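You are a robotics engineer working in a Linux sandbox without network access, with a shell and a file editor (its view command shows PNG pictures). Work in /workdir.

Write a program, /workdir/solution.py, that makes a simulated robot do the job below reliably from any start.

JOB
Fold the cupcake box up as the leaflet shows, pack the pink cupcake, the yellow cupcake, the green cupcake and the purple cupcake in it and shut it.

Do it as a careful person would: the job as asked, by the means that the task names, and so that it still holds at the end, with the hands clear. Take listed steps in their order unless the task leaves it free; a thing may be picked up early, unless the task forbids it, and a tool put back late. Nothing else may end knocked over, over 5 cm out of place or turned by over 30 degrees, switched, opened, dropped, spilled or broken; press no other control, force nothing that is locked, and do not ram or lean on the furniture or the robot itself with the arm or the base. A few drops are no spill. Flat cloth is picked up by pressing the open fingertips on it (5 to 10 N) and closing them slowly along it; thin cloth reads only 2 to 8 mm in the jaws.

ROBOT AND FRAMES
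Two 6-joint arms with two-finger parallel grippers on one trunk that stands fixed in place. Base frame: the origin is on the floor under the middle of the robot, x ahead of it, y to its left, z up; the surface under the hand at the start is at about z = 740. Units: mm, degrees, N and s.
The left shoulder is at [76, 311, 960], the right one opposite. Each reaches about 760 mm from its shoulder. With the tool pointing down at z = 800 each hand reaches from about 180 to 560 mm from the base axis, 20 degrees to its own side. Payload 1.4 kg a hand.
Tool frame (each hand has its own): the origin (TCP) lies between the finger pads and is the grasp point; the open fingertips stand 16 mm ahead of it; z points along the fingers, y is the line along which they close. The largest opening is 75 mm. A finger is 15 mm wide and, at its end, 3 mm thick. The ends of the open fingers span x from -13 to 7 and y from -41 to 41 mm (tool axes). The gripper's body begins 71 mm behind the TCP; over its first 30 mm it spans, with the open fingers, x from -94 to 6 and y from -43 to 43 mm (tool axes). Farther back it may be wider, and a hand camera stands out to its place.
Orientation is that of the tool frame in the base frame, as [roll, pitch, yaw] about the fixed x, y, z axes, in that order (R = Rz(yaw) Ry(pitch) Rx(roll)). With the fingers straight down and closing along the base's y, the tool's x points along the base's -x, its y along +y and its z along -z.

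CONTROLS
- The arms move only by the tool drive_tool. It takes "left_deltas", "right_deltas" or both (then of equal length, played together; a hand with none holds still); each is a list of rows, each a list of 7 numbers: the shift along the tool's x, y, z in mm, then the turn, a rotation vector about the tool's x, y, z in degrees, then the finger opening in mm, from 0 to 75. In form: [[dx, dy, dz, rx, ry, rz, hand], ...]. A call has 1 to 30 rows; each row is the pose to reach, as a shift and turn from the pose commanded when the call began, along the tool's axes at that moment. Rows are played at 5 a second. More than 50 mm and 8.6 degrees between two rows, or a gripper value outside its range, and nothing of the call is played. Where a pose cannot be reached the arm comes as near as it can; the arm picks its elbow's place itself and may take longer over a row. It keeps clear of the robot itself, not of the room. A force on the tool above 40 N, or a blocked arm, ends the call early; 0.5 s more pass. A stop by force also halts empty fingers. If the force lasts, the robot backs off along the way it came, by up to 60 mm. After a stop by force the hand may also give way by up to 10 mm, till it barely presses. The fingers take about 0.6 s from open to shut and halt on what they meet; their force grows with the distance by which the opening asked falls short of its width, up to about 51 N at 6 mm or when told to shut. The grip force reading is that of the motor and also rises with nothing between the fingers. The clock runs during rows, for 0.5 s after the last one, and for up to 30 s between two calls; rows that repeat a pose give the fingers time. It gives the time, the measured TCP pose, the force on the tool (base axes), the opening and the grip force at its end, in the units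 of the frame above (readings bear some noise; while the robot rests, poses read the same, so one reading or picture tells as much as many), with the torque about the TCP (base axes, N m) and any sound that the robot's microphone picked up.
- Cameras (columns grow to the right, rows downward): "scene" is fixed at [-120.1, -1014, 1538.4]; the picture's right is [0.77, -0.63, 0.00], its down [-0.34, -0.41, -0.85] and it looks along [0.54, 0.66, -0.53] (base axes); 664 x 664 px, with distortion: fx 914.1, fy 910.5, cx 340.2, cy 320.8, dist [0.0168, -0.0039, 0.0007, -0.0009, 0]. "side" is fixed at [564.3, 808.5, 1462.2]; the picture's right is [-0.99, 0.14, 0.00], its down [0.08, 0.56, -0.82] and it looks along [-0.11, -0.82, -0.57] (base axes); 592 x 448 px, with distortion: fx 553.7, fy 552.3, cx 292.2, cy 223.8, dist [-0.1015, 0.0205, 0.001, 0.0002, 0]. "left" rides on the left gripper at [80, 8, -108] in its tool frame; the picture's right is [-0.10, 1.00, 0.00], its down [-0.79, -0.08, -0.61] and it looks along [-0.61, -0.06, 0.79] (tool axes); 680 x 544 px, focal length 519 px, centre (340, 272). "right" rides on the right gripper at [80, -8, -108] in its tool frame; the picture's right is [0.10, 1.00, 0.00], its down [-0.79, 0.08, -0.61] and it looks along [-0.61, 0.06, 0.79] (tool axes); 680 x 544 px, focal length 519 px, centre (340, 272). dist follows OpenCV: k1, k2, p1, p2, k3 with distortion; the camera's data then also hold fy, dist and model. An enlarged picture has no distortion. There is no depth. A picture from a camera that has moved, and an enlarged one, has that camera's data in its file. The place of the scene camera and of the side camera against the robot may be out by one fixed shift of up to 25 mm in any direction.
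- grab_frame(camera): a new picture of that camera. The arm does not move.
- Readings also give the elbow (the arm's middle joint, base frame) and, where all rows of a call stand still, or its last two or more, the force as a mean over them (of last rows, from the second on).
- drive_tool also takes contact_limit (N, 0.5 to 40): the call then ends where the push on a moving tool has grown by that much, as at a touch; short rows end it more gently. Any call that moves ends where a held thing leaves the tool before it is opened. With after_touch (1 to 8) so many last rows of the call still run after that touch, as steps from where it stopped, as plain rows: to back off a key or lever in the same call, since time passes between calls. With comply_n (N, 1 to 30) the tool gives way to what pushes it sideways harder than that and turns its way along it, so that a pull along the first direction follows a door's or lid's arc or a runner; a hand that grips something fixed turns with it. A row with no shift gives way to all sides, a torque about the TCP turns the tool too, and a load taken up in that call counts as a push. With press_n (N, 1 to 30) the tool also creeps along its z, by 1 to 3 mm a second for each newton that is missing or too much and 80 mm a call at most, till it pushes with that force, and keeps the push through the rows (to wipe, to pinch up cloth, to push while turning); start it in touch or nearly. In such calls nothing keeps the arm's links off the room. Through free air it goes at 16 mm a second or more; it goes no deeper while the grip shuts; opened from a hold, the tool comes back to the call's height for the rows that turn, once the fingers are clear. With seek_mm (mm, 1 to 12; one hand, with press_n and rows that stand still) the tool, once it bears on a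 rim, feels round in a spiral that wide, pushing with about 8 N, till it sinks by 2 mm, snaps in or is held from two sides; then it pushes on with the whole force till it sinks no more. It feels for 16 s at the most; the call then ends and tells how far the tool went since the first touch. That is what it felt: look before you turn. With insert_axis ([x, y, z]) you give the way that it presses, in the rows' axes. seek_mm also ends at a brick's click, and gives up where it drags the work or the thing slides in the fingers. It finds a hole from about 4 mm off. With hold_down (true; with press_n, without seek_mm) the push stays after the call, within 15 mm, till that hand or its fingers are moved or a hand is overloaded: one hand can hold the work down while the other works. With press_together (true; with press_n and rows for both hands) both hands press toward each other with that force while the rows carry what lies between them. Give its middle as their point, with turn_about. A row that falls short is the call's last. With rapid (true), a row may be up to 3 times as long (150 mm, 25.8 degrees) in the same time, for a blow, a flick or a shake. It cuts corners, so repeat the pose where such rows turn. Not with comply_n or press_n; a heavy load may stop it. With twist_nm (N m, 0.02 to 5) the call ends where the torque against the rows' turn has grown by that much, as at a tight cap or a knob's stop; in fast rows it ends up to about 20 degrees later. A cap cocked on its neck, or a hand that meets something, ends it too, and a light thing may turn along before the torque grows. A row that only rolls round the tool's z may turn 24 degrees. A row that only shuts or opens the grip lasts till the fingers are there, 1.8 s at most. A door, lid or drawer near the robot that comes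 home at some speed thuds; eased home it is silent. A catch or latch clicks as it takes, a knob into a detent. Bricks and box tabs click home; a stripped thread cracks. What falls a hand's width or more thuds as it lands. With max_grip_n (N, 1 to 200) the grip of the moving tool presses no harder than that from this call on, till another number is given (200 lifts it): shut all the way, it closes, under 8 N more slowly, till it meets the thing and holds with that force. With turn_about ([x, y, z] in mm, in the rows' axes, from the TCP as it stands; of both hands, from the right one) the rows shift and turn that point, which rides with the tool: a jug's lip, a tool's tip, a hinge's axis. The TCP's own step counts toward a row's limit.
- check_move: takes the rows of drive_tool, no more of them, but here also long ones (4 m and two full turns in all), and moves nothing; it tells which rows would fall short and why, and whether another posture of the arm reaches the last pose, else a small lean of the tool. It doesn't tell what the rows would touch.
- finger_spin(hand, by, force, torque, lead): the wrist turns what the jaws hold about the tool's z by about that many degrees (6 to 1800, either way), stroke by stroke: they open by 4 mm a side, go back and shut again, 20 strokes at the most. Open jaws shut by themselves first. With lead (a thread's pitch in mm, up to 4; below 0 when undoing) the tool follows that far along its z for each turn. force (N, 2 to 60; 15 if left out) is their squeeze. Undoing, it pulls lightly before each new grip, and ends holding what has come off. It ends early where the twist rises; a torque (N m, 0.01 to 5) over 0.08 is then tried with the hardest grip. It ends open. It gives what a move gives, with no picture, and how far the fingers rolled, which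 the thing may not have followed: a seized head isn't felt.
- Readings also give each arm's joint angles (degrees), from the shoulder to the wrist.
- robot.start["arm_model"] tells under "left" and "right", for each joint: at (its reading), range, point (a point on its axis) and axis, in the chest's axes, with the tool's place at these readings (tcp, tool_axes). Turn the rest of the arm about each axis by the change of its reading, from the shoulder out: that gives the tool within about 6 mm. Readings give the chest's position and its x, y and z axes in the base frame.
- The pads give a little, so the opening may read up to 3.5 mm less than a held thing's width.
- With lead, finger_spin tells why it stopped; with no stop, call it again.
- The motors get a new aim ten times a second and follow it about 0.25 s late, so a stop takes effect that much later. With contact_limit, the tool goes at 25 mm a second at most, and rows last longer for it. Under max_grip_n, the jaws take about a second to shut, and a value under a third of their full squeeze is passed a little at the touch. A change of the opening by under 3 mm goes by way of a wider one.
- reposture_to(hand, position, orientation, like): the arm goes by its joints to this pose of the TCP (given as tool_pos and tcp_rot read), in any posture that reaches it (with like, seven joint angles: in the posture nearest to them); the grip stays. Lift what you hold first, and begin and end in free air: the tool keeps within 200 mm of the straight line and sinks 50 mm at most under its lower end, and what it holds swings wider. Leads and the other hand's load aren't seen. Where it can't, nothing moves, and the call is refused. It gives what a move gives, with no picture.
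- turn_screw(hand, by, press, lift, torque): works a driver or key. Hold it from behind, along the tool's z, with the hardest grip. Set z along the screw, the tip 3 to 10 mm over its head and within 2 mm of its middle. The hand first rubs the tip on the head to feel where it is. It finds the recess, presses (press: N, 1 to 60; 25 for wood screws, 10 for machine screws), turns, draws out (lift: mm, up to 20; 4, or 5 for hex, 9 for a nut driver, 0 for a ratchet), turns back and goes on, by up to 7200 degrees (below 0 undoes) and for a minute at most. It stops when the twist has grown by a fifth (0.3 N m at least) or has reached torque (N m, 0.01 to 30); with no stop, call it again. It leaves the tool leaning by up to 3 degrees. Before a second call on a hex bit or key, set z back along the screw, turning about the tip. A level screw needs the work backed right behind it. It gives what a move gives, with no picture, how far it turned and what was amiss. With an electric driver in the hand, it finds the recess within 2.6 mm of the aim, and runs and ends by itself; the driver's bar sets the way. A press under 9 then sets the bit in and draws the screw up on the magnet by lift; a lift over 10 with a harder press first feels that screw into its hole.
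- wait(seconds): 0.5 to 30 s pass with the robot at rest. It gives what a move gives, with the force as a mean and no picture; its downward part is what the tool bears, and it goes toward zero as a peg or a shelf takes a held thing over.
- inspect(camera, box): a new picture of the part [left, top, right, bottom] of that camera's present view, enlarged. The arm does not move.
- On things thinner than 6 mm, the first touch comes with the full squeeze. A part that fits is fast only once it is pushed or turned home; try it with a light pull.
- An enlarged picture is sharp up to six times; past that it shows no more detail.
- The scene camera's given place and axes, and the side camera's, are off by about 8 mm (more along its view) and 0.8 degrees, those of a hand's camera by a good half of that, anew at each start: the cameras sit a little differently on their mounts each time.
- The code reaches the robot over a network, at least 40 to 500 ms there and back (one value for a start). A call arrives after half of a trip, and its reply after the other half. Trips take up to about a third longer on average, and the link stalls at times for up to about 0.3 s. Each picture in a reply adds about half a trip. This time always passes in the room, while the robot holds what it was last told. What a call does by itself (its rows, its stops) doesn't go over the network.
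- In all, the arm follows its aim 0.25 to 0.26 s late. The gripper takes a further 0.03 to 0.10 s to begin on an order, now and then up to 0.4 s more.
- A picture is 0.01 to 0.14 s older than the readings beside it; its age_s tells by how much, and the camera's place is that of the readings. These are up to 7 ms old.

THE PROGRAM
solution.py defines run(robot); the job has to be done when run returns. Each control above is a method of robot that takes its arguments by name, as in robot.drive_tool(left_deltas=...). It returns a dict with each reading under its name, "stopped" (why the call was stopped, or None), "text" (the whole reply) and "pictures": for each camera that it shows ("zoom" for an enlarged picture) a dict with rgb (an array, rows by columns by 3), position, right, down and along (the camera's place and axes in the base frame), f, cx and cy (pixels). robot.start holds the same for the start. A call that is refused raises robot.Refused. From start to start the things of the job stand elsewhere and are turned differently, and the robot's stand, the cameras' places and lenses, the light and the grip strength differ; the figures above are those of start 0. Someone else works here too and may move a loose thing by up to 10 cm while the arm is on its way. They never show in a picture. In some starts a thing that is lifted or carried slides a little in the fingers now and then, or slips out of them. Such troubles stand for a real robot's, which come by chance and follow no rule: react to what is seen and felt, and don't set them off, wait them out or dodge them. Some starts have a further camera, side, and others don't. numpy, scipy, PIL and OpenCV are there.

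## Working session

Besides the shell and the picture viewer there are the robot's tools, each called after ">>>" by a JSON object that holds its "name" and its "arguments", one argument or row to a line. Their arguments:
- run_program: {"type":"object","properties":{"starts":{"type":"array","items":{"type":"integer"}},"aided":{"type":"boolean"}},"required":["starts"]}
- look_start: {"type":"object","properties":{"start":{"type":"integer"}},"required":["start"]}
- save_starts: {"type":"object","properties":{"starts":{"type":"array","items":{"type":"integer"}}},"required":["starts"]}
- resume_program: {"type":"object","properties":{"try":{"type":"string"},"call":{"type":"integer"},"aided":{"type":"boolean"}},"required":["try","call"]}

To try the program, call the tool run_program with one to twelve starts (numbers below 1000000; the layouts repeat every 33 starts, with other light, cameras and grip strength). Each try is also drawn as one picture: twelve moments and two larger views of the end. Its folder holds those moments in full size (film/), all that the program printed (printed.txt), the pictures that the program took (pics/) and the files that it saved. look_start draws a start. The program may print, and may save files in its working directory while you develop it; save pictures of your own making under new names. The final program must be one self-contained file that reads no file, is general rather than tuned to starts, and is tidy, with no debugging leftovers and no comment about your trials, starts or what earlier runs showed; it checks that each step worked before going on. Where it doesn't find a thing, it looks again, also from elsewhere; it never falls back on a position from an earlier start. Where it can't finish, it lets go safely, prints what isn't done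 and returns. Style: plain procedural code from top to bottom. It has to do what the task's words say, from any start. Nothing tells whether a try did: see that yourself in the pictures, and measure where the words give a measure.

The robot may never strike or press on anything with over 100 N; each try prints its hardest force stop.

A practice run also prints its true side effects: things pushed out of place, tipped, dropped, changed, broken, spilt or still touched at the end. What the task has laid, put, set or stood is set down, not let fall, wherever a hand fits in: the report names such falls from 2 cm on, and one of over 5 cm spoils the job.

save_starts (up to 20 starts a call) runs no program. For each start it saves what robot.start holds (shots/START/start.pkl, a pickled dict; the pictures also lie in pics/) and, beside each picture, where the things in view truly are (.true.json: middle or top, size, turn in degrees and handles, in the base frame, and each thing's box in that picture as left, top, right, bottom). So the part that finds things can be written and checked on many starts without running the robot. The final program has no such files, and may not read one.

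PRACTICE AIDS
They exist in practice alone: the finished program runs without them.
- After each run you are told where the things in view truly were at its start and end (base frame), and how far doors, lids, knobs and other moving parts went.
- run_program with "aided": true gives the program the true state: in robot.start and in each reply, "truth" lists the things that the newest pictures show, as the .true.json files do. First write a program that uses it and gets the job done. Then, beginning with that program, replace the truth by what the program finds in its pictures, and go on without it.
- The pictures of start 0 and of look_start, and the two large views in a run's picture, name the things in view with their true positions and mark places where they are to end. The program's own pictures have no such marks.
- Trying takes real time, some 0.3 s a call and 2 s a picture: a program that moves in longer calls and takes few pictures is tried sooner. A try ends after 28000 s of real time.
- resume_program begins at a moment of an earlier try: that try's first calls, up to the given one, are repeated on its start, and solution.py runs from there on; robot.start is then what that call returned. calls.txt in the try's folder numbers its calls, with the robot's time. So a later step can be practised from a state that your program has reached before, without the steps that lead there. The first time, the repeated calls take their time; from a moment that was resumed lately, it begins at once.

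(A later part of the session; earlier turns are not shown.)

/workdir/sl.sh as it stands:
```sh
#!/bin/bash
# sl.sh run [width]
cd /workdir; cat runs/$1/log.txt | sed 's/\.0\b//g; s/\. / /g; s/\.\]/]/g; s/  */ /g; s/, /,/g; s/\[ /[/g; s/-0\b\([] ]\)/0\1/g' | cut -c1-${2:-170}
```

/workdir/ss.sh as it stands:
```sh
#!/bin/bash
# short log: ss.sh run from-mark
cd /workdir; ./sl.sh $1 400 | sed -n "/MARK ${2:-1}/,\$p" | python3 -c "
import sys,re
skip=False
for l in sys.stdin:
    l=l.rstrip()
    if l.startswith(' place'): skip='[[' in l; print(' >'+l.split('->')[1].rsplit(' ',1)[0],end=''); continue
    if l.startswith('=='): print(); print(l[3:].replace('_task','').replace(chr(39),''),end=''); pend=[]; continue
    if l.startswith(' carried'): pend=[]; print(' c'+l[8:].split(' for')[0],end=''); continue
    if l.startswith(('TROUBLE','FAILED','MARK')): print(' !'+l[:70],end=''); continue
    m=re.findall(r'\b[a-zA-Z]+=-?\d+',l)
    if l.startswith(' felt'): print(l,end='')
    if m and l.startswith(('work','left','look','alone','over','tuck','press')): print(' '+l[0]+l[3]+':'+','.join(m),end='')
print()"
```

>>> {"name": "run_program", "arguments": {
  "starts": [0,1,5,16,4,11],
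  "aided": true
}}

```text
start 0: the program ran to its end; ended at 1618 s after 605 calls; force stops 0; side effects: none; picture: runs/083_start0/film.png
truly, at the start (base frame, mm): cupcake box middle [473.0, -168.0, 741.0], turned -163.0 degrees; pink cupcake middle [511.0, 173.0, 761.0], turned -126.0 degrees; cupcake box inside top [473.0, -170.0, 743.0], turned -163.0 degrees; yellow cupcake middle [498.0, 83.0, 761.0], turned -34.0 degrees; green cupcake middle [591.0, 31.0, 761.0], turned -16.0 degrees; purple cupcake middle [621.0, 151.0, 761.0], turned -171.0 degrees; cupcake box right front ear middle [343.0, -94.0, 741.0], turned to -0.0 degrees (shut 90.0, open 0.0); cupcake box right side middle [374.0, -198.0, 741.0], turned to -0.0 degrees (shut 90.0, open 0.0); cupcake box front wall middle [442.0, -64.0, 741.0], turned to -0.0 degrees (shut 90.0, open 0.0); cupcake box wall top middle [433.0, -36.0, 741.0], turned to -0.0 degrees (shut 90.0, open 0.0); cupcake box inner wall middle [425.0, -8.0, 741.0], turned to -0.0 degrees (shut 90.0, open 0.0); cupcake box right back ear middle [405.0, -301.0, 741.0], turned to 0.0 degrees (shut 90.0, open 0.0); cupcake box back wall middle [504.0, -272.0, 741.0], turned to -0.0 degrees (shut 90.0, open 0.0); cupcake box left front ear middle [541.0, -36.0, 741.0], turned to -0.0 degrees (shut 90.0, open 0.0); cupcake box left side middle [572.0, -139.0, 741.0], turned to -0.0 degrees (shut 90.0, open 0.0); cupcake box right lid wing middle [445.0, -400.0, 741.0], turned to 0.0 degrees (shut 90.0, open 0.0)
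truly, at the end (base frame, mm): cupcake box middle [373.0, -32.0, 741.0], turned -159.0 degrees; pink cupcake middle [583.0, 297.0, 761.0], turned -126.0 degrees; cupcake box inside top [374.0, -34.0, 743.0], turned -159.0 degrees; yellow cupcake middle [365.0, 296.0, 761.0], turned -85.0 degrees; green cupcake middle [583.0, 215.0, 761.0], turned 43.0 degrees; purple cupcake middle [497.0, 294.0, 761.0], turned -112.0 degrees; cupcake box right lid wing middle [365.0, -266.0, 746.0], turned to 0.7 degrees (shut 90.0, open 0.0); cupcake box inner wall middle [340.0, 53.0, 805.0], turned to 34.7 degrees (shut 90.0, open 0.0); cupcake box wall top middle [332.0, 73.0, 787.0], turned to 56.8 degrees (shut 90.0, open 0.0); cupcake box right back ear middle [358.0, -123.0, 768.0], turned to 89.2 degrees (shut 90.0, open 0.0); cupcake box lid middle [450.0, -229.0, 746.0], turned to -1.6 degrees (shut 90.0, open 0.0); cupcake box lid flap middle [486.0, -320.0, 748.0], turned to 0.3 degrees (shut 90.0, open 0.0); cupcake box front wall middle [338.0, 59.0, 763.0], turned to 52.0 degrees (shut 90.0, open 0.0); cupcake box right side middle [302.0, -60.0, 768.0], turned to 89.4 degrees (shut 90.0, open 0.0); cupcake box left front ear middle [388.0, 58.0, 768.0], turned to 88.4 degrees (shut 90.0, open 0.0); cupcake box back wall middle [413.0, -133.0, 743.0], turned to 2.8 degrees (shut 90.0, open 0.0)
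truly, parts that move: cupcake box right front ear turns from 90 (shut) to 0 (open) degrees: -0 at the start, -29.9 to 153.1 on the way, 91.4 at the end; cupcake box right side turns from 90 (shut) to 0 (open) degrees: -0 at the start, -0.1 to 149 on the way, 89.4 at the end; cupcake box front wall turns from 90 (shut) to 0 (open) degrees: -0 at the start, -2.2 to 90.4 on the way, 52 at the end; cupcake box wall top turns from 90 (shut) to 0 (open) degrees: -0 at the start, -0.3 to 97.8 on the way, 56.8 at the end; cupcake box inner wall turns from 90 (shut) to 0 (open) degrees: -0 at the start, -0.1 to 61.8 on the way, 34.7 at the end; cupcake box right back ear turns from 90 (shut) to 0 (open) degrees: 0 at the start, -30.4 to 152.2 on the way, 89.2 at the end; cupcake box back wall turns from 90 (shut) to 0 (open) degrees: -0 at the start, -0 to 20.7 on the way, 2.8 at the end; cupcake box left front ear turns from 90 (shut) to 0 (open) degrees: -0 at the start, -71.4 to 153.6 on the way, 88.4 at the end

start 1: the program ran to its end; ended at 1027 s after 410 calls; force stops 0; side effects: none; picture: runs/083_start1/film.png
truly, at the start (base frame, mm): cupcake box middle [524.0, -277.0, 741.0], turned 143.0 degrees; pink cupcake middle [457.0, -34.0, 761.0], turned -40.0 degrees; cupcake box inside top [523.0, -279.0, 743.0], turned 143.0 degrees; yellow cupcake middle [528.0, -52.0, 761.0], turned -82.0 degrees; green cupcake middle [622.0, 226.0, 761.0], turned 130.0 degrees; purple cupcake middle [637.0, 50.0, 761.0], turned 148.0 degrees; cupcake box right side middle [441.0, -215.0, 741.0], turned to -0.0 degrees (shut 90.0, open 0.0); cupcake box right back ear middle [377.0, -302.0, 741.0], turned to 0.0 degrees (shut 90.0, open 0.0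); cupcake box right front ear middle [506.0, -130.0, 741.0], turned to -0.0 degrees (shut 90.0, open 0.0); cupcake box right lid wing middle [321.0, -393.0, 741.0], turned to 0.0 degrees (shut 90.0, open 0.0); cupcake box back wall middle [459.0, -364.0, 741.0], turned to -0.0 degrees (shut 90.0, open 0.0); cupcake box front wall middle [589.0, -191.0, 741.0], turned to -0.0 degrees (shut 90.0, open 0.0); cupcake box lid middle [397.0, -446.0, 741.0], turned to 0.0 degrees (shut 90.0, open 0.0); cupcake box wall top middle [607.0, -167.0, 741.0], turned to -0.0 degrees (shut 90.0, open 0.0); cupcake box inner wall middle [625.0, -143.0, 741.0], turned to -0.0 degrees (shut 90.0, open 0.0)
truly, at the end (base frame, mm): cupcake box middle [407.0, -118.0, 746.0], turned 58.0 degrees; pink cupcake middle [467.0, 246.0, 761.0], turned -40.0 degrees; cupcake box inside top [406.0, -118.0, 747.0], turned 58.0 degrees; yellow cupcake middle [346.0, 250.0, 761.0], turned -3.0 degrees; green cupcake middle [622.0, 226.0, 761.0], turned 130.0 degrees; purple cupcake middle [542.0, 247.0, 761.0], turned 150.0 degrees; cupcake box left side middle [366.0, -185.0, 768.0], turned to 89.5 degrees (shut 90.0, open 0.0); cupcake box left back ear middle [271.0, -137.0, 767.0], turned to -19.7 degrees (shut 90.0, open 0.0); cupcake box left front ear middle [451.0, -249.0, 767.0], turned to -19.4 degrees (shut 90.0, open 0.0); cupcake box left lid wing middle [177.0, -82.0, 733.0], turned to 17.1 degrees (shut 90.0, open 0.0); cupcake box back wall middle [316.0, -61.0, 746.0], turned to -0.5 degrees (shut 90.0, open 0.0); cupcake box front wall middle [499.0, -176.0, 746.0], turned to 0.1 degrees (shut 90.0, open 0.0); cupcake box wall top middle [525.0, -192.0, 746.0], turned to -0.0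 degrees (shut 90.0, open 0.0); cupcake box inner wall middle [550.0, -207.0, 746.0], turned to -0.0 degrees (shut 90.0, open 0.0); cupcake box right lid wing middle [276.0, 74.0, 738.0], turned to 1.0 degrees (shut 90.0, open 0.0); cupcake box right side middle [453.0, -45.0, 775.0], turned to 65.7 degrees (shut 90.0, open 0.0)
truly, parts that move: cupcake box right side turns from 90 (shut) to 0 (open) degrees: -0 at the start, -0 to 101 on the way, 65.7 at the end; cupcake box right back ear turns from 90 (shut) to 0 (open) degrees: 0 at the start, -2 to 2.1 on the way, -1.5 at the end; cupcake box right front ear turns from 90 (shut) to 0 (open) degrees: -0 at the start, -0.2 to 0.2 on the way, -0.2 at the end; cupcake box right lid wing turns from 90 (shut) to 0 (open) degrees: 0 at the start, 0 to 1.4 on the way, 1 at the end; cupcake box back wall turns from 90 (shut) to 0 (open) degrees: -0 at the start, -7.8 to 14.1 on the way, -0.5 at the end; cupcake box front wall turns from 90 (shut) to 0 (open) degrees: -0 at the start, -0 to 2.4 on the way, 0.1 at the end; cupcake box lid turns from 90 (shut) to 0 (open) degrees: 0 at the start, -8 to 0.1 on the way, -5.4 at the end; cupcake box wall top turns from 90 (shut) to 0 (open) degrees: -0 at the start, -0 to 0.1 on the way, -0 at the end
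Trying again: an arm was held up: stopped in row 4 (right hand): the held thing left the tool; the commanded pose is now the measured one
Trying again: an arm was held up: stopped in row 22 (left hand): the arm was blocked (hand on something outside); the commanded pose is now the measured one

start 5: the program ran to its end; ended at 1896 s after 782 calls; force stops 0; side effects: none; picture: runs/083_start5/film.png
truly, at the start (base frame, mm): cupcake box middle [370.0, -254.0, 741.0], turned 121.0 degrees; pink cupcake middle [360.0, 31.0, 761.0], turned 31.0 degrees; cupcake box inside top [368.0, -255.0, 743.0], turned 121.0 degrees; yellow cupcake middle [566.0, 182.0, 761.0], turned 70.0 degrees; green cupcake middle [521.0, 47.0, 761.0], turned -130.0 degrees; purple cupcake middle [704.0, -49.0, 761.0], turned 96.0 degrees; cupcake box right side middle [316.0, -166.0, 741.0], turned to -0.0 degrees (shut 90.0, open 0.0); cupcake box right back ear middle [224.0, -222.0, 741.0], turned to 0.0 degrees (shut 90.0, open 0.0); cupcake box back wall middle [277.0, -311.0, 741.0], turned to -0.0 degrees (shut 90.0, open 0.0); cupcake box right front ear middle [408.0, -110.0, 741.0], turned to -0.0 degrees (shut 90.0, open 0.0); cupcake box front wall middle [462.0, -198.0, 741.0], turned to -0.0 degrees (shut 90.0, open 0.0); cupcake box right lid wing middle [138.0, -287.0, 741.0], turned to 0.0 degrees (shut 90.0, open 0.0); cupcake box wall top middle [488.0, -182.0, 741.0], turned to -0.0 degrees (shut 90.0, open 0.0); cupcake box lid middle [189.0, -364.0, 741.0], turned to 0.0 degrees (shut 90.0, open 0.0); cupcake box left side middle [424.0, -342.0, 741.0], turned to -0.0 degrees (shut 90.0, open 0.0); cupcake box left back ear middle [332.0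, -398.0, 741.0], turned to 0.0 degrees (shut 90.0, open 0.0)
truly, at the end (base frame, mm): cupcake box middle [442.0, -33.0, 741.0], turned -164.0 degrees; pink cupcake middle [495.0, 219.0, 761.0], turned 31.0 degrees; cupcake box inside top [442.0, -34.0, 743.0], turned -164.0 degrees; yellow cupcake middle [569.0, 281.0, 761.0], turned 81.0 degrees; green cupcake middle [574.0, 202.0, 761.0], turned -131.0 degrees; purple cupcake middle [575.0, 139.0, 761.0], turned 78.0 degrees; cupcake box right lid wing middle [413.0, -264.0, 742.0], turned to 0.6 degrees (shut 90.0, open 0.0); cupcake box right back ear middle [416.0, -122.0, 770.0], turned to 88.9 degrees (shut 90.0, open 0.0); leaflet middle [466.0, -538.0, 873.0], turned -147.0 degrees; cupcake box inner wall middle [401.0, 106.0, 781.0], turned to 54.8 degrees (shut 90.0, open 0.0); cupcake box right side middle [366.0, -55.0, 768.0], turned to 85.0 degrees (shut 90.0, open 0.0); cupcake box lid middle [501.0, -235.0, 742.0], turned to -1.1 degrees (shut 90.0, open 0.0); cupcake box lid flap middle [528.0, -330.0, 742.0], turned to 0.3 degrees (shut 90.0, open 0.0); cupcake box back wall middle [472.0, -137.0, 742.0], turned to 0.8 degrees (shut 90.0, open 0.0); cupcake box wall top middle [403.0, 99.0, 754.0], turned to 11.8 degrees (shut 90.0, open 0.0)
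truly, parts that move: cupcake box right side turns from 90 (shut) to 0 (open) degrees: -0 at the start, -0.1 to 148.4 on the way, 85 at the end; cupcake box right back ear turns from 90 (shut) to 0 (open) degrees: 0 at the start, -28.3 to 154.6 on the way, 88.9 at the end; cupcake box back wall turns from 90 (shut) to 0 (open) degrees: -0 at the start, -0.7 to 15.8 on the way, 0.8 at the end; cupcake box right front ear turns from 90 (shut) to 0 (open) degrees: -0 at the start, -27.9 to 146.2 on the way, 70.3 at the end; cupcake box front wall turns from 90 (shut) to 0 (open) degrees: -0 at the start, -0.1 to 90.4 on the way, 12.1 at the end; cupcake box right lid wing turns from 90 (shut) to 0 (open) degrees: 0 at the start, 0 to 1.4 on the way, 0.6 at the end; cupcake box wall top turns from 90 (shut) to 0 (open) degrees: -0 at the start, -0.2 to 35 on the way, 11.8 at the end; cupcake box lid turns from 90 (shut) to 0 (open) degrees: 0 at the start, -1.5 to 0.7 on the way, -1.1 at the end
Trying again: an arm was held up: stopped in row 24 (left hand): the arm was blocked (hand on something outside); the commanded pose is now the measured one

start 16: the program ran to its end; ended at 370 s after 191 calls; force stops 0; side effects: none; picture: runs/083_start16/film.png
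truly, at the start (base frame, mm): cupcake box middle [340.0, -202.0, 741.0], turned -57.0 degrees; pink cupcake middle [680.0, 144.0, 761.0], turned 165.0 degrees; cupcake box inside top [341.0, -201.0, 743.0], turned -57.0 degrees; yellow cupcake middle [366.0, 39.0, 761.0], turned 138.0 degrees; green cupcake middle [558.0, 85.0, 761.0], turned -34.0 degrees; purple cupcake middle [708.0, 2.0, 761.0], turned 148.0 degrees; cupcake box right side middle [397.0, -288.0, 741.0], turned to -0.0 degrees (shut 90.0, open 0.0); cupcake box right front ear middle [307.0, -347.0, 741.0], turned to -0.0 degrees (shut 90.0, open 0.0); cupcake box front wall middle [250.0, -261.0, 741.0], turned to -0.0 degrees (shut 90.0, open 0.0); cupcake box right back ear middle [487.0, -228.0, 741.0], turned to 0.0 degrees (shut 90.0, open 0.0); cupcake box back wall middle [430.0, -142.0, 741.0], turned to -0.0 degrees (shut 90.0, open 0.0); cupcake box wall top middle [225.0, -278.0, 741.0], turned to -0.0 degrees (shut 90.0, open 0.0); cupcake box left side middle [283.0, -116.0, 741.0], turned to -0.0 degrees (shut 90.0, open 0.0); cupcake box inner wall middle [200.0, -294.0, 741.0], turned to -0.0 degrees (shut 90.0, open 0.0); cupcake box left front ear middle [194.0, -175.0, 741.0], turned to -0.0 degrees (shut 90.0, open 0.0); cupcake box left back ear middle [373.0, -56.0, 741.0], turned to 0.0 degrees (shut 90.0, open 0.0)
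truly, at the end (base frame, mm): cupcake box middle [340.0, -202.0, 741.0], turned -57.0 degrees; pink cupcake middle [570.0, 282.0, 761.0], turned 124.0 degrees; cupcake box inside top [341.0, -201.0, 743.0], turned -57.0 degrees; yellow cupcake middle [491.0, 201.0, 761.0], turned 168.0 degrees; green cupcake middle [570.0, 201.0, 761.0], turned -54.0 degrees; purple cupcake middle [735.0, 1.0, 761.0], turned 104.0 degrees; cupcake box right front ear middle [307.0, -347.0, 741.0], turned to -0.0 degrees (shut 90.0, open 0.0); cupcake box front wall middle [250.0, -261.0, 741.0], turned to -0.0 degrees (shut 90.0, open 0.0); cupcake box wall top middle [225.0, -278.0, 741.0], turned to -0.0 degrees (shut 90.0, open 0.0); cupcake box inner wall middle [200.0, -294.0, 741.0], turned to -0.0 degrees (shut 90.0, open 0.0); cupcake box right side middle [397.0, -288.0, 741.0], turned to -0.0 degrees (shut 90.0, open 0.0); leaflet middle [500.0, -518.0, 873.0], turned -131.0 degrees; cupcake box left front ear middle [194.0, -175.0, 741.0], turned to -0.0 degrees (shut 90.0, open 0.0); cupcake box left side middle [283.0, -116.0, 741.0], turned to -0.0 degrees (shut 90.0, open 0.0); cupcake box right back ear middle [487.0, -228.0, 741.0], turned to 0.0 degrees (shut 90.0, open 0.0); cupcake box back wall middle [430.0, -142.0, 741.0], turned to -0.0 degrees (shut 90.0, open 0.0)
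truly, parts that move: cupcake box right side turns from 90 (shut) to 0 (open) degrees: -0 at the start, -0 to -0 on the way, -0 at the end; cupcake box right front ear turns from 90 (shut) to 0 (open) degrees: -0 at the start, -0 to -0 on the way, -0 at the end; cupcake box front wall turns from 90 (shut) to 0 (open) degrees: -0 at the start, -0 to -0 on the way, -0 at the end; cupcake box right back ear turns from 90 (shut) to 0 (open) degrees: 0 at the start, 0 to 0 on the way, 0 at the end; cupcake box back wall turns from 90 (shut) to 0 (open) degrees: -0 at the start, -0 to -0 on the way, -0 at the end; cupcake box wall top turns from 90 (shut) to 0 (open) degrees: -0 at the start, -0 to -0 on the way, -0 at the end; cupcake box left side turns from 90 (shut) to 0 (open) degrees: -0 at the start, -0 to -0 on the way, -0 at the end; cupcake box inner wall turns from 90 (shut) to 0 (open) degrees: -0 at the start, -0 to -0 on the way, -0 at the end
Trying again: the purple cupcake is not in the hand
Trying again: the purple cupcake is not where it seems to be
Trying again: the purple cupcake is not where it seems to be
Trying again: the purple cupcake is not in the hand

start 4: the program ran to its end; ended at 4625 s after 2381 calls; force stops 0; side effects: cake box on the floor; picture: runs/083_start4/film.png
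truly, at the start (base frame, mm): cupcake box middle [532.0, -214.0, 741.0], turned 167.0 degrees; pink cupcake middle [487.0, 117.0, 761.0], turned 62.0 degrees; cupcake box inside top [532.0, -215.0, 743.0], turned 167.0 degrees; yellow cupcake middle [640.0, 244.0, 761.0], turned 156.0 degrees; green cupcake middle [624.0, 85.0, 761.0], turned 104.0 degrees; purple cupcake middle [463.0, 33.0, 761.0], turned 130.0 degrees; cupcake box right front ear middle [455.0, -86.0, 741.0], turned to -0.0 degrees (shut 90.0, open 0.0); cupcake box right side middle [432.0, -191.0, 741.0], turned to -0.0 degrees (shut 90.0, open 0.0); cupcake box right back ear middle [408.0, -296.0, 741.0], turned to 0.0 degrees (shut 90.0, open 0.0); cupcake box inner wall middle [569.0, -50.0, 741.0], turned to -0.0 degrees (shut 90.0, open 0.0); cupcake box wall top middle [563.0, -79.0, 741.0], turned to -0.0 degrees (shut 90.0, open 0.0); cupcake box front wall middle [556.0, -108.0, 741.0], turned to -0.0 degrees (shut 90.0, open 0.0); cupcake box back wall middle [509.0, -319.0, 741.0], turned to -0.0 degrees (shut 90.0, open 0.0); cupcake box right lid wing middle [395.0, -403.0, 741.0], turned to 0.0 degrees (shut 90.0, open 0.0)
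truly, at the end (base frame, mm): cupcake box middle [332.0, -221.0, 2.0], turned 147.0 degrees; pink cupcake middle [486.0, 341.0, 761.0], turned 11.0 degrees; cupcake box inside top [331.0, -222.0, 3.0], turned 147.0 degrees; yellow cupcake middle [559.0, 344.0, 761.0], turned 155.0 degrees; green cupcake middle [582.0, 264.0, 761.0], turned 116.0 degrees; purple cupcake middle [508.0, 261.0, 761.0], turned 60.0 degrees
truly, parts that move: cupcake box right front ear turns from 90 (shut) to 0 (open) degrees: -0 at the start, -62.3 to 0.2 on the way, -31.6 at the end; cupcake box right side turns from 90 (shut) to 0 (open) degrees: -0 at the start, -0 to 158.4 on the way, 92.2 at the end; cupcake box right back ear turns from 90 (shut) to 0 (open) degrees: 0 at the start, -62.6 to 1 on the way, -31.7 at the end; cupcake box inner wall turns from 90 (shut) to 0 (open) degrees: -0 at the start, -0.1 to -0 on the way, -0.1 at the end; cupcake box wall top turns from 90 (shut) to 0 (open) degrees: -0 at the start, -0 to 0.4 on the way, 0.1 at the end; cupcake box front wall turns from 90 (shut) to 0 (open) degrees: -0 at the start, -0.9 to 1.6 on the way, -0.9 at the end; cupcake box back wall turns from 90 (shut) to 0 (open) degrees: -0 at the start, -0.1 to 18.9 on the way, 3.2 at the end; cupcake box right lid wing turns from 90 (shut) to 0 (open) degrees: 0 at the start, 0 to 1.4 on the way, 1.2 at the end
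Trying again: the box cannot be moved that way
Trying again: the box cannot be moved that way
Trying again: the box cannot be moved that way
Trying again: the box cannot be moved that way
Trying again: the box cannot be moved that way
Trying again: the box cannot be moved that way
Trying again: the box cannot be moved that way
Trying again: an arm was held up: stopped in row 22 (left hand): the arm was blocked (hand on something outside); the commanded pose is now the measured one
Trying again: the box does not go where it should
Trying again: the box does not go where it should
Trying again: the box does not go where it should
Trying again: the box does not go where it should
Trying again: the box does not go where it should
Trying again: the box does not go where it should
Trying again: the box does not go where it should
Trying again: the box does not go where it should

start 11: the program ran to its end; ended at 1584 s after 633 calls; force stops 0; side effects: none; picture: runs/083_start11/film.png
truly, at the start (base frame, mm): cupcake box middle [463.0, -190.0, 741.0], turned -46.0 degrees; pink cupcake middle [566.0, 160.0, 761.0], turned -176.0 degrees; cupcake box inside top [464.0, -188.0, 743.0], turned -46.0 degrees; yellow cupcake middle [456.0, 47.0, 761.0], turned -109.0 degrees; green cupcake middle [460.0, 240.0, 761.0], turned 98.0 degrees; purple cupcake middle [745.0, 196.0, 761.0], turned 23.0 degrees; cupcake box left front ear middle [314.0, -189.0, 741.0], turned to -0.0 degrees (shut 90.0, open 0.0); cupcake box left side middle [392.0, -115.0, 741.0], turned to -0.0 degrees (shut 90.0, open 0.0); cupcake box left back ear middle [470.0, -41.0, 741.0], turned to 0.0 degrees (shut 90.0, open 0.0); cupcake box left lid wing middle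 [555.0, 25.0, 741.0], turned to 0.0 degrees (shut 90.0, open 0.0); cupcake box front wall middle [385.0, -264.0, 741.0], turned to -0.0 degrees (shut 90.0, open 0.0); cupcake box wall top middle [363.0, -285.0, 741.0], turned to -0.0 degrees (shut 90.0, open 0.0); cupcake box inner wall middle [342.0, -305.0, 741.0], turned to 0.0 degrees (shut 90.0, open 0.0); cupcake box back wall middle [542.0, -115.0, 741.0], turned to -0.0 degrees (shut 90.0, open 0.0); cupcake box lid middle [616.0, -44.0, 741.0], turned to 0.0 degrees (shut 90.0, open 0.0); cupcake box lid flap middle [688.0, 24.0, 741.0], turned to 0.0 degrees (shut 90.0, open 0.0)
truly, at the end (base frame, mm): cupcake box middle [395.0, 49.0, 741.0], turned -158.0 degrees; pink cupcake middle [347.0, 263.0, 761.0], turned -15.0 degrees; cupcake box inside top [396.0, 48.0, 743.0], turned -158.0 degrees; yellow cupcake middle [426.0, 261.0, 761.0], turned -79.0 degrees; green cupcake middle [586.0, 277.0, 761.0], turned 138.0 degrees; purple cupcake middle [513.0, 285.0, 761.0], turned 53.0 degrees; cupcake box inner wall middle [361.0, 134.0, 806.0], turned to 36.1 degrees (shut 90.0, open 0.0); cupcake box wall top middle [353.0, 154.0, 787.0], turned to 54.8 degrees (shut 90.0, open 0.0); cupcake box right front ear middle [321.0, 105.0, 768.0], turned to 87.1 degrees (shut 90.0, open 0.0); cupcake box front wall middle [358.0, 140.0, 763.0], turned to 52.4 degrees (shut 90.0, open 0.0); cupcake box left front ear middle [410.0, 139.0, 768.0], turned to 90.7 degrees (shut 90.0, open 0.0); cupcake box right lid wing middle [391.0, -184.0, 744.0], turned to 0.7 degrees (shut 90.0, open 0.0); cupcake box right side middle [324.0, 21.0, 768.0], turned to 89.6 degrees (shut 90.0, open 0.0)
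truly, parts that move: cupcake box left front ear turns from 90 (shut) to 0 (open) degrees: -0 at the start, -31.7 to 152.9 on the way, 90.7 at the end; cupcake box left side turns from 90 (shut) to 0 (open) degrees: -0 at the start, -0 to 149.5 on the way, 89.5 at the end; cupcake box left back ear turns from 90 (shut) to 0 (open) degrees: 0 at the start, -32.2 to 151.2 on the way, 88.5 at the end; cupcake box left lid wing turns from 90 (shut) to 0 (open) degrees: 0 at the start, 0 to 1.4 on the way, 0.9 at the end; cupcake box front wall turns from 90 (shut) to 0 (open) degrees: -0 at the start, -6.5 to 91.9 on the way, 52.4 at the end; cupcake box wall top turns from 90 (shut) to 0 (open) degrees: -0 at the start, -1.9 to 96.9 on the way, 54.8 at the end; cupcake box inner wall turns from 90 (shut) to 0 (open) degrees: 0 at the start, -0.1 to 63.3 on the way, 36.1 at the end; cupcake box back wall turns from 90 (shut) to 0 (open) degrees: -0 at the start, -0 to 17.6 on the way, 1.9 at the end
Trying again: an arm was held up: stopped in row 19 (right hand): the held thing left the tool; the commanded pose is now the measured one
Trying again: an arm was held up: stopped in row 19 (right hand): the held thing left the tool; the commanded pose is now the measured one
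```

```bash
cd /workdir; for s in 0 11; do echo "--- $s"; ./ss.sh 083_start$s | cut -c1-330; done
```

```text
--- 0
 !MARK 1 call 101 t235 {'drive_tool': (61,92),'grab_frame': (30,30),'ins
lever (left side,) t235 > [[400,-160,-135],[360,-120,-105]] c 2 [406 -157 -139] c 1 [361 -119 -139] wk:rs=11,B=20,ls=50 lt:rs=1,F=2,B=6,ls=17 lk:B=4,ls=20
fold (left side,104) t360 > [[360,-40,-135]] lt:B=0 c 2 [361 -41 -135] felt 0.2 wk:ls=102,lbe=-2 lt:ls=58
tilt (right side,55) t429 > [[400,0,-105]] lt:ls=58 c 1 [397 -12 -107] wk:rs=48,B=20,ls=50 lt:rs=25,B=4,ls=58
fold (right side,104) t498 > [] felt 0.3 wk:rs=98,rbe=-2 lt:rs=56
squeeze (left side,155) t535 > [[400,40,-105]] lt:ls=58 c 1 [400 28 -106] wk:B=2,lfe=-7,ls=139,lbe=-8 lt:lfe=1,ls=83,lbe=-1
squeeze (left side,167.85714285714286) t590 > [] wk:lfe=-16,ls=144,lbe=-16 lt:lfe=-11,ls=88,lbe=-11
squeeze (right side,155) t628 > [[360,120,-120]] c 1 [362 115 -120] wk:rfe=-5,rs=137,rbe=-5 lt:rfe=0,rs=82,rbe=-1
squeeze (left side,172) t686 > [[480,80,-120]] c 1 [478 80 -120] wk:lfe=-28,ls=148,lbe=-28 lt:lfe=-35,ls=94,lbe=-35
squeeze (right side,170.14285714285714) t748 > [] wk:rfe=-18,rs=145,rbe=-19 lt:rfe=-14,rs=89,rbe=-14 !MARK 2 call 312 t787 {'drive_tool': (199,341),'grab_frame': (62,56),'i
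ear (right back ear,155) t787 > [[440,80,-120]] c 1 [443 81 -120] wk:rbe=152 lt:rbe=90
ear (left back ear,155) t865 > [[400,40,-180]] c 1 [406 44 -179] wk:ls=92,L=0,lbe=149 lt:lbe=89
ear (left front ear,155) t958 > [] wk:lfe=142,ls=89 lt:lfe=85
ear (left front ear,155) t1016 > [] wk:lfe=154 lt:lfe=92
ear (right front ear,155) t1067 > [[400,40,165]] wk:rs=87 lt:B=2 c 1 [404 39 165] wk:rfe=153,rs=85 lt:rfe=92 !MARK 3 call 436 t1145 {'drive_tool': (286,535),'grab_frame': (78,68),'
tilt (front,32) t1145 > [[360,0,180]] c 1 [369 5 180] wk:F=32 lt:F=15 lk:L=-2
roll () t1205 > [[400,-80,180]] c 1 [403 -80 180] felt -1.8 wk:rfe=97,F=90,T=73,I=12 an:rfe=90,rs=90,T=97,I=61,lfe=90 an:F=52,T=57,I=34,B=4
roll () t1288 > [] wk:rfe=93,F=64,T=71,I=46 an:rfe=95,lfe=93,ls=90 an:I=47 an:F=66,T=62,I=56,lfe=95 an:rfe=91,F=52,T=57,I=35,lfe=92
roll () t1343 > [] wk:rfe=133,rs=92,F=77,T=84,I=23 an:rfe=121,F=71,T=81,I=32 an:lfe=90 an:rfe=92,rs=89,F=42,T=57,I=34,lfe=89
roll () t1397 > [] wk:rfe=128,F=61,T=69,I=48,lfe=127 an:rfe=114,F=63,lfe=104 an:T=67,I=50 an:rfe=91,F=52,T=57,I=35,lfe=92
roll () t1451 > [] wk:rfe=114,rs=92,F=73,T=73,I=40 an:rfe=112 an:F=76 an:T=71 an:rfe=91,rs=89,F=52,T=57,I=35,lfe=89
roll () t1505 > [] wk:rfe=117,rs=92,F=74,T=74,I=38 an:F=77,T=72,I=40 an:rfe=91,rs=89,F=52,T=57,I=35
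roll () t1560 > [] wk:rfe=115,rs=92,F=72,T=75,I=38,lfe=92 an:F=75 an:rfe=91,rs=89,F=52,T=57,I=35,lfe=88 !FAILED roll the front wall it did not work in 8 tries !MARK end call 605 t1616 {'drive_tool': (414,810),'grab_frame': (98,82)
--- 11
 !MARK 1 call 105 t223 {'drive_tool': (64,98),'grab_frame': (31,29),'ins
lever (left side,) t223 > [] wk:ls=47,B=17,rs=12 lt:ls=15,F=2,B=5,rs=1 lk:ls=18,B=2
fold (left side,104) t266 > [] felt -0.7 wk:ls=99,F=0 lt:ls=56
tilt (right side,55) t298 > [[440,-40,-90]] lt:ls=56 c 1 [448 -51 -90] wk:ls=56,lbe=2,rs=36 lt:lbe=0,rs=18
fold (right side,104) t363 > [] felt -1.2 !TROUBLE an arm was held up: stopped in row 19 (right hand): the held t
fold (right side,104) t389 > [[400,0,-90]] lt:ls=56 c 1 [413 -15 -89] felt -1.7 !TROUBLE an arm was held up: stopped in row 19 (right hand): the held t
fold (right side,104) t435 > [[400,80,-90]] wk:F=2 lt:ls=56 c 1 [411 61 -91] felt -1.5 wk:F=0,rs=97 lt:rs=56
squeeze (left side,155) t489 > [] wk:lfe=-7,ls=139,lbe=-7 lt:lfe=0,ls=83,lbe=-1
squeeze (left side,168.14285714285714) t521 > [] wk:lfe=-15,ls=144,lbe=-15 lt:ls=89
squeeze (right side,155) t556 > [[480,40,-120]] c 1 [477 40 -121] wk:rfe=-3,rs=136,rbe=-3 lt:rfe=-1,rs=81,rbe=-1
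squeeze (right side,170.85714285714286) t611 > [] wk:rfe=-19,rs=145,rbe=-19 lt:rfe=-15,rs=88,rbe=-15 !MARK 2 call 287 t648 {'drive_tool': (182,301),'grab_frame': (59,48),'i
ear (right back ear,155) t648 > [] wk:rbe=154 lt:rbe=91
ear (left back ear,155) t715 > [[440,40,-90],[440,40,-60]] c 1 [445 38 -91] c 1 [441 31 -61] wk:ls=87,lbe=151,F=0,T=-2,rfe=-11 lt:lbe=89,F=-2 lk:F=-1
ear (right front ear,155) t817 > [[440,-120,-30]] c 1 [446 -127 -30] wk:rfe=138,rs=83 lt:rfe=83 lk:B=0
ear (right front ear,155) t899 > [] wk:rfe=144 lt:rfe=86,rs=80
ear (left front ear,155) t950 > [[480,-120,0]] c 1 [488 -127 -1] wk:lfe=153,ls=85 lt:lfe=91 !MARK 3 call 425 t1026 {'drive_tool': (279,506),'grab_frame': (77,60),'
tilt (front,32) t1026 > [[400,-40,-150]] wk:T=0 c 1 [431 -70 -105] lk:L=-2 c 1 [403 -39 -150] wk:F=31 lt:ls=83,F=14
roll () t1139 > [[440,-120,-165]] wk:rs=79 c 1 [442 -113 -165] felt 0.9 wk:lfe=106,F=92,T=62,I=16,rfe=106,rs=83 an:lfe=89,ls=88,F=86,T=81,I=30,rfe=89,rs=88 an:ls=90,F=89,T=97,I=63,rs=90 an:F=52,T=55,I=33,rfe=87
roll () t1221 > [[440,-120,-165]] c 1 [450 -119 -165] wk:lfe=93,F=67,T=66,I=51,rfe=93 an:T=67,I=49,rfe=91 an:F=70,T=62,I=56 an:lfe=91,F=52,T=55,I=33,rfe=87
roll () t1291 > [] wk:lfe=104,F=68,T=66,I=50,rfe=103 an:lfe=98,F=70,rfe=95 an:I=52,rfe=93 an:F=72,T=57,I=62 an:lfe=91,F=52,T=55,I=35,rfe=87
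roll () t1347 > [] wk:lfe=104,ls=92,F=75,T=65,I=51,rfe=89 an:F=79,T=67,I=48 an:T=61,I=56 an:lfe=91,ls=90,F=52,T=55,I=35,rfe=87
roll () t1401 > [] wk:lfe=102,ls=92,F=74,T=66,I=50,rfe=89 an:F=77 an:F=78,T=60,I=58 an:lfe=91,ls=90,F=52,T=55,I=35,rfe=87
roll () t1454 > [[440,0,-165]] c 1 [442 -2 -166] wk:lfe=95,F=66,T=62,I=55,rfe=91 an:F=68,T=61,I=57 an:rfe=93 an:lfe=100,ls=92,F=72,T=56,I=63,rfe=96 an:lfe=91,ls=90,F=52,I=36,rfe=87
roll () t1527 > [] wk:lfe=104,ls=92,F=74,T=64,I=52,rfe=89 an:lfe=106,F=79,I=50 an:lfe=104,T=61,I=56 an:lfe=91,ls=90,F=52,T=55,I=36,rfe=87 !FAILED roll the front wall it did not work in 8 tries !MARK end call 633 t1583 {'drive_tool': (434,841),'grab_frame': (103,78
```

```bash
cd /workdir; grep -A16 -m1 "== roll_task" runs/083_start0/log.txt | cut -c1-220;  grep -A16 -m1 "== roll_task" runs/083_start11/log.txt | cut -c1-220 | tail -9; grep -l "^alone" runs/*/log.txt | tr '\n' ' '
```

```text
== roll_task () t1205
   place [370.   9. 180.] -> [[400.0, -80.0, 180.0]] 0.4s
   way left [14] margin 16
near t1214 l [ 80. -35.  36.] e [ 0. -0.  1.] F [-1.  1. -1.] w40 
take t1216 l [ 84. -35.  36.] e [ 0. -0.  1.] F [-1. -0. -1.] w2 box(375,8,742,179 t0) 
work t1218 l [ 84. -36.  36.] e [ 0. -2.  1.] F [-2.  1. -0.] w2 box(406,-79,742,180 t0) 
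left t1220 l [ 87. -52.  81.] e [-1.  1. -0.] F [-0. -2. -0.] w40 box(406,-79,741,180 t0) 
look n36 c475 t1226 
   carried 1 [403. -80. 180.] for [400. -80. 180.]
   way left [4, 291] margin 16
hold t1237 r [31. 29.  5.] e [ 1.  1. -1.] F [ -0.  -2. -17.] w0 
   felt -1.8
near t1249 l [   0. -178.   10.] e [ 0. -2. -0.] F [-2.  0. -0.] w0 
work t1254 l [ -0. -64.  41.] e [-0.  2.  5.] F [-1.  0. -3.] w60 r [31. 29.  5.] e [ 1.  1. -1.] F [  0.  -3. -16.] w0 rfe=97 F=90 T=73 I=12 
left t1254 l [ -0. -64.  41.] e [-0.  2.  5.] F [-1.  0. -3.] w60 
alone t1269 l [ -3. -76.  29.] e [-5. 10.  4.] F [ 1. -1. -1.] w20 box(407,-87,741,179 t0) rfe=90 rs=90 T=97 I=61 lfe=90 
alone t1271 l [ -3. -76.  29.] e [-5. 10.  4.] F [-1. -1. -0.] w20 
   carried 1 [ 442. -113. -165.] for [ 440. -120. -165.]
   way left [4, 129] margin 14
hold t1168 r [-1. 20.  2.] e [-1.  2. -2.] F [ -1.  -2. -18.] w0 
   felt 0.9
near t1181 l [  -1. -176.   11.] e [-1. -2. -1.] F [-0.  2. -1.] w0 box(433,-120,741,-166 t0) F=16 T=2 
work t1186 l [ -1. -65.  47.] e [-1.  0.  8.] F [-1.  5. -9.] w61 r [-1. 21.  3.] e [-1.  2. -2.] F [ -0.  -1. -18.] w0 lfe=106 F=92 T=62 I=16 rfe=106 rs=83 
left t1186 l [ -1. -65.  47.] e [-1.  0.  8.] F [-1.  5. -9.] w61 
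alone t1201 l [ -4. -81.  53.] e [-12.  29.  28.] F [-1. -1. -5.] w22 box(448,-150,741,-166 t0) lfe=89 ls=88 F=86 T=81 I=30 rfe=89 rs=88 
alone t1208 l [ -4. -81.  53.] e [-12.  29.  28.] F [-2. -0. -5.] w22 
runs/055_start10/log.txt runs/058_start10/log.txt runs/082_start0/log.txt runs/083_start0/log.txt runs/083_start11/log.txt runs/083_start5/log.txt 
```

```bash
cd /workdir && for r in 055 058 059 060 061; do echo "-- $r"; cut -c1-230 runs/${r}_start10/log.txt | tail -12; done 2>/dev/null | head -60; grep -A20 -m1 "== roll_task" runs/083_start0/log.txt | cut -c1-220 | tail -4; grep -n -A22 "^def roll_motion" runs/055_start10/solution.py | tail -16
```

```text
-- 055
work t651 r [ -0. -67.  59.] e [-0.  2.  2.] F [-1.  2. -3.] w55 T=50 lfe=106 rfe=103 
work t652 r [ -0. -65.  45.] e [-0.  1.  7.] F [ 1.  0. -4.] w60 I=18 T=63 lfe=99 rfe=99 rs=84 
left t655 r [ -0. -65.  45.] e [-0.  1.  7.] F [ 1.  0. -4.] w60 
free t657 T=64 
alone t663 r [ -0. -67.  44.] e [0. 5. 4.] F [ 0.  2. -4.] w46 box(410,-67,741,18 t0) I=31 T=70 F=91 lfe=97 ls=87 rfe=97 rs=87 
alone t666 r [  1. -66.  35.] e [1. 7. 2.] F [-3. -0. -3.] w42 box(409,-66,741,18 t0) I=34 T=87 F=89 lfe=92 ls=89 rfe=92 rs=89 
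alone t668 r [  1. -64.  23.] e [2. 8. 6.] F [ 2.  1. -6.] w42 box(410,-66,741,18 t0) I=39 T=97 ls=90 rs=90 
alone t669 r [  2. -77.  22.] e [3. 7. 5.] F [-1. -0. -4.] w23 box(409,-61,741,18 t0) I=62 lfe=91 rfe=91 
alone t670 r [  2. -83.  23.] e [5. 7. 6.] F [-2. -2. -2.] w10 box(412,-62,742,18 t0) I=108 T=70 lbe=92 F=90 lfe=90 ls=89 rfe=90 rbe=90 rs=88 
alone t671 r [ -1. -86.  21.] e [2. 3. 4.] F [-0.  0. -1.] w30 
alone t673 r [ -5. -87.  86.] e [-1.  2. -3.] F [ 0. -1.  0.] w30 
MARK roll call 246
-- 058
z {'front': 90.2, 'wall ': 70.1, 'inner': 110.0}
off {'front': 90.0, 'wall ': 69.3, 'inner': 110.8}
   way right [0] margin 16
pinch t691 r [  26. -130.   25.] e [ 5. -9. 14.] F [ 0.  2. -4.] w5 box(443,-70,777,6 t25) I=43 T=54 F=24 lfe=85 ls=87 rfe=54 B=-2 rs=74 
p {'front': 24.3, 'wall ': 54.2, 'inner': 43.3}
down {'front': 32.4, 'wall ': 13.5, 'inner': 80.4}
off {'front': 31.4, 'wall ': 28.9, 'inner': 57.1}
   way right [0] margin 16
pinch t701 r [-39. -82.  14.] e [1. 0. 3.] F [ 0. -1. -1.] w2 box(443,-67,741,16 t0) I=57 T=30 lbe=91 F=31 lfe=90 rfe=75 B=0 rs=76 
p {'front': 30.7, 'wall ': 30.5, 'inner': 57.1}
down {'front': 30.8, 'wall ': 30.5, 'inner': 57.1}
off {'front': 32.8, 'wall ': 29.9, 'inner': 55.2}
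-- 059
cam [-42.6  27.5 159.2]
   way right [0] margin 15
press t692 r [ -3. -76.  53.] e [-3. -3. -5.] F [ -1.   0. -28.] w0 
      p {'front': 89.8, 'wall ': 70.2, 'inner': 108.1}
      z {'front': 89.8, 'wall ': 70.2, 'inner': 108.1}
      off {'front': 89.8, 'wall ': 69.8, 'inner': 108.4}
   way right [0] margin 15
press t702 r [ 39. -75.  53.] e [-3. -2. -5.] F [  1.  -0. -28.] w0 I=108 
      p {'front': 89.7, 'wall ': 70.3, 'inner': 107.7}
      z {'front': 89.7, 'wall ': 70.3, 'inner': 107.7}
      off {'front': 89.8, 'wall ': 69.9, 'inner': 108.0}
-- 060
      up {'front': 89.9, 'wall ': 73.0, 'inner': 107.1} 9.2 6.6
      grip7 {'front': 89.9, 'wall ': 73.0, 'inner': 107.1} 9.2 7.2
down t690 r [  2. -82.  14.] e [ 2. -0. -1.] F [ 1. -0. -5.] w9 box(411,-59,741,18 t0) T=74 I=106 
      down {'front': 89.8, 'wall ': 74.0, 'inner': 106.2} 9.2 6.7
      up {'front': 89.8, 'wall ': 74.3, 'inner': 105.9} 9.2 7.0
      grip12 {'front': 89.8, 'wall ': 74.3, 'inner': 105.9} 9.1 10.8
down t696 r [  2. -82.  14.] e [ 2. -0. -1.] F [ 2. -0. -5.] w9 
      down {'front': 89.8, 'wall ': 74.4, 'inner': 105.8} 9.1 10.8
      up {'front': 89.8, 'wall ': 74.4, 'inner': 105.8} 9.1 10.5
      off {'front': 89.7, 'wall ': 74.5, 'inner': 104.5} 39.9 0.2
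end t700 r [  1. -81.  60.] e [-1.  1. -5.] F [ 1. -0.  0.] w40 box(411,-59,741,17 t0) I=104 
MARK click call 260
-- 061
   ODD ['heard: click, click']
press t708 r [ -2. -76.  57.] e [-2. -1. -1.] F [-1.  2. -7.] w0 T=81 I=98 
      p5 {'front': 89.6, 'wall ': 80.7, 'inner': 98.5} 0.2 40.0
press t710 r [ -3. -76.  57.] e [-3. -1. -1.] F [  0.   0. -10.] w0 
      p10 {'front': 89.6, 'wall ': 80.7, 'inner': 98.5} 0.2 40.3
press t712 r [ -3. -77.  55.] e [-3. -2. -3.] F [  1.  -1. -16.] w0 T=82 I=97 
      p16 {'front': 89.5, 'wall ': 81.8, 'inner': 97.4} 0.2 40.6
press t714 r [ -5. -77.  53.] e [-5. -2. -5.] F [ -0.  -2. -23.] w0 box(411,-59,742,17 t0) T=89 I=90 rs=89 
alone t1275 l [ -2. -76.  29.] e [-5. 10. 13.] F [-1. -0. -4.] w19 
alone t1284 l [  3. -76.  89.] e [ 2. -2. -5.] F [1. 1. 1.] w75 box(406,-94,741,179 t0) F=52 T=57 I=34 B=4 
look n37 c495 t1288 
== roll_task () t1288
774-
775-    def under(a, offset=NO_FORCE, force=0.0):
776-        return push(112.0 * ray(a) + 3.5 * ray(a - 90.0) - held * ray(40.0) + offset, 50.0, 0.0, force * ray(a + 90.0))
777-
778-    held = min(22.0, (112.0 * sin(angle) - 8.0) / sin(40.0))
779-    rim = np.array([-3.0, 0.0, 55.0])
780-    raise_wall = [under(a, force=2.5) for a in np.linspace(angle, 40.0, 3)[1:]]
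781-    raise_wall += [push(92.0 * ray(a) + 1.5 * ray(a - 90.0), lean, opening, 2.5 * ray(a + 90.0))
782-                   for a, lean, opening in ((56.0, 46.0, 0.0), (73.0, 42.0, 0.0), (90.0, 42.0, 45.0))]
783-    roll = [push(rim + 38.0 * ray(a), lean, opening, 3.5 * ray(a + 90.0) - X)
784-            for a, lean, opening in ((120.0, 42.0, 50.0), (150.0, 42.0, 55.0), (178.0, 42.0, 60.0))]
785-    down = [straddle(48.0, 25.0, 46.0, 38.0, -UP * 3.0 - X * 2.0), straddle(35.0, 12.0, 42.0, 38.0, -UP * 3.0 - X * 2.0), straddle(13.0, 0.0, 42.0, 39.0, -UP * 2.0 - X * 2.0)]
786-    return [[under(angle, X * 25.0 + ray(40.0) * 40.0 + UP * 20.0)], [under(angle, X * 25.0), under(angle, -X * 2.0)], [],
787-            raise_wall + roll, [],
788-            down + [straddle(13.0, 0.0, 25.0, 23.5), straddle(13.0, 0.0, 0.0, 3.3), straddle(13.0, 0.0, 30.0, 18.3), straddle(85.0, 0.0, 30.0, 18.3)]]
789-
```

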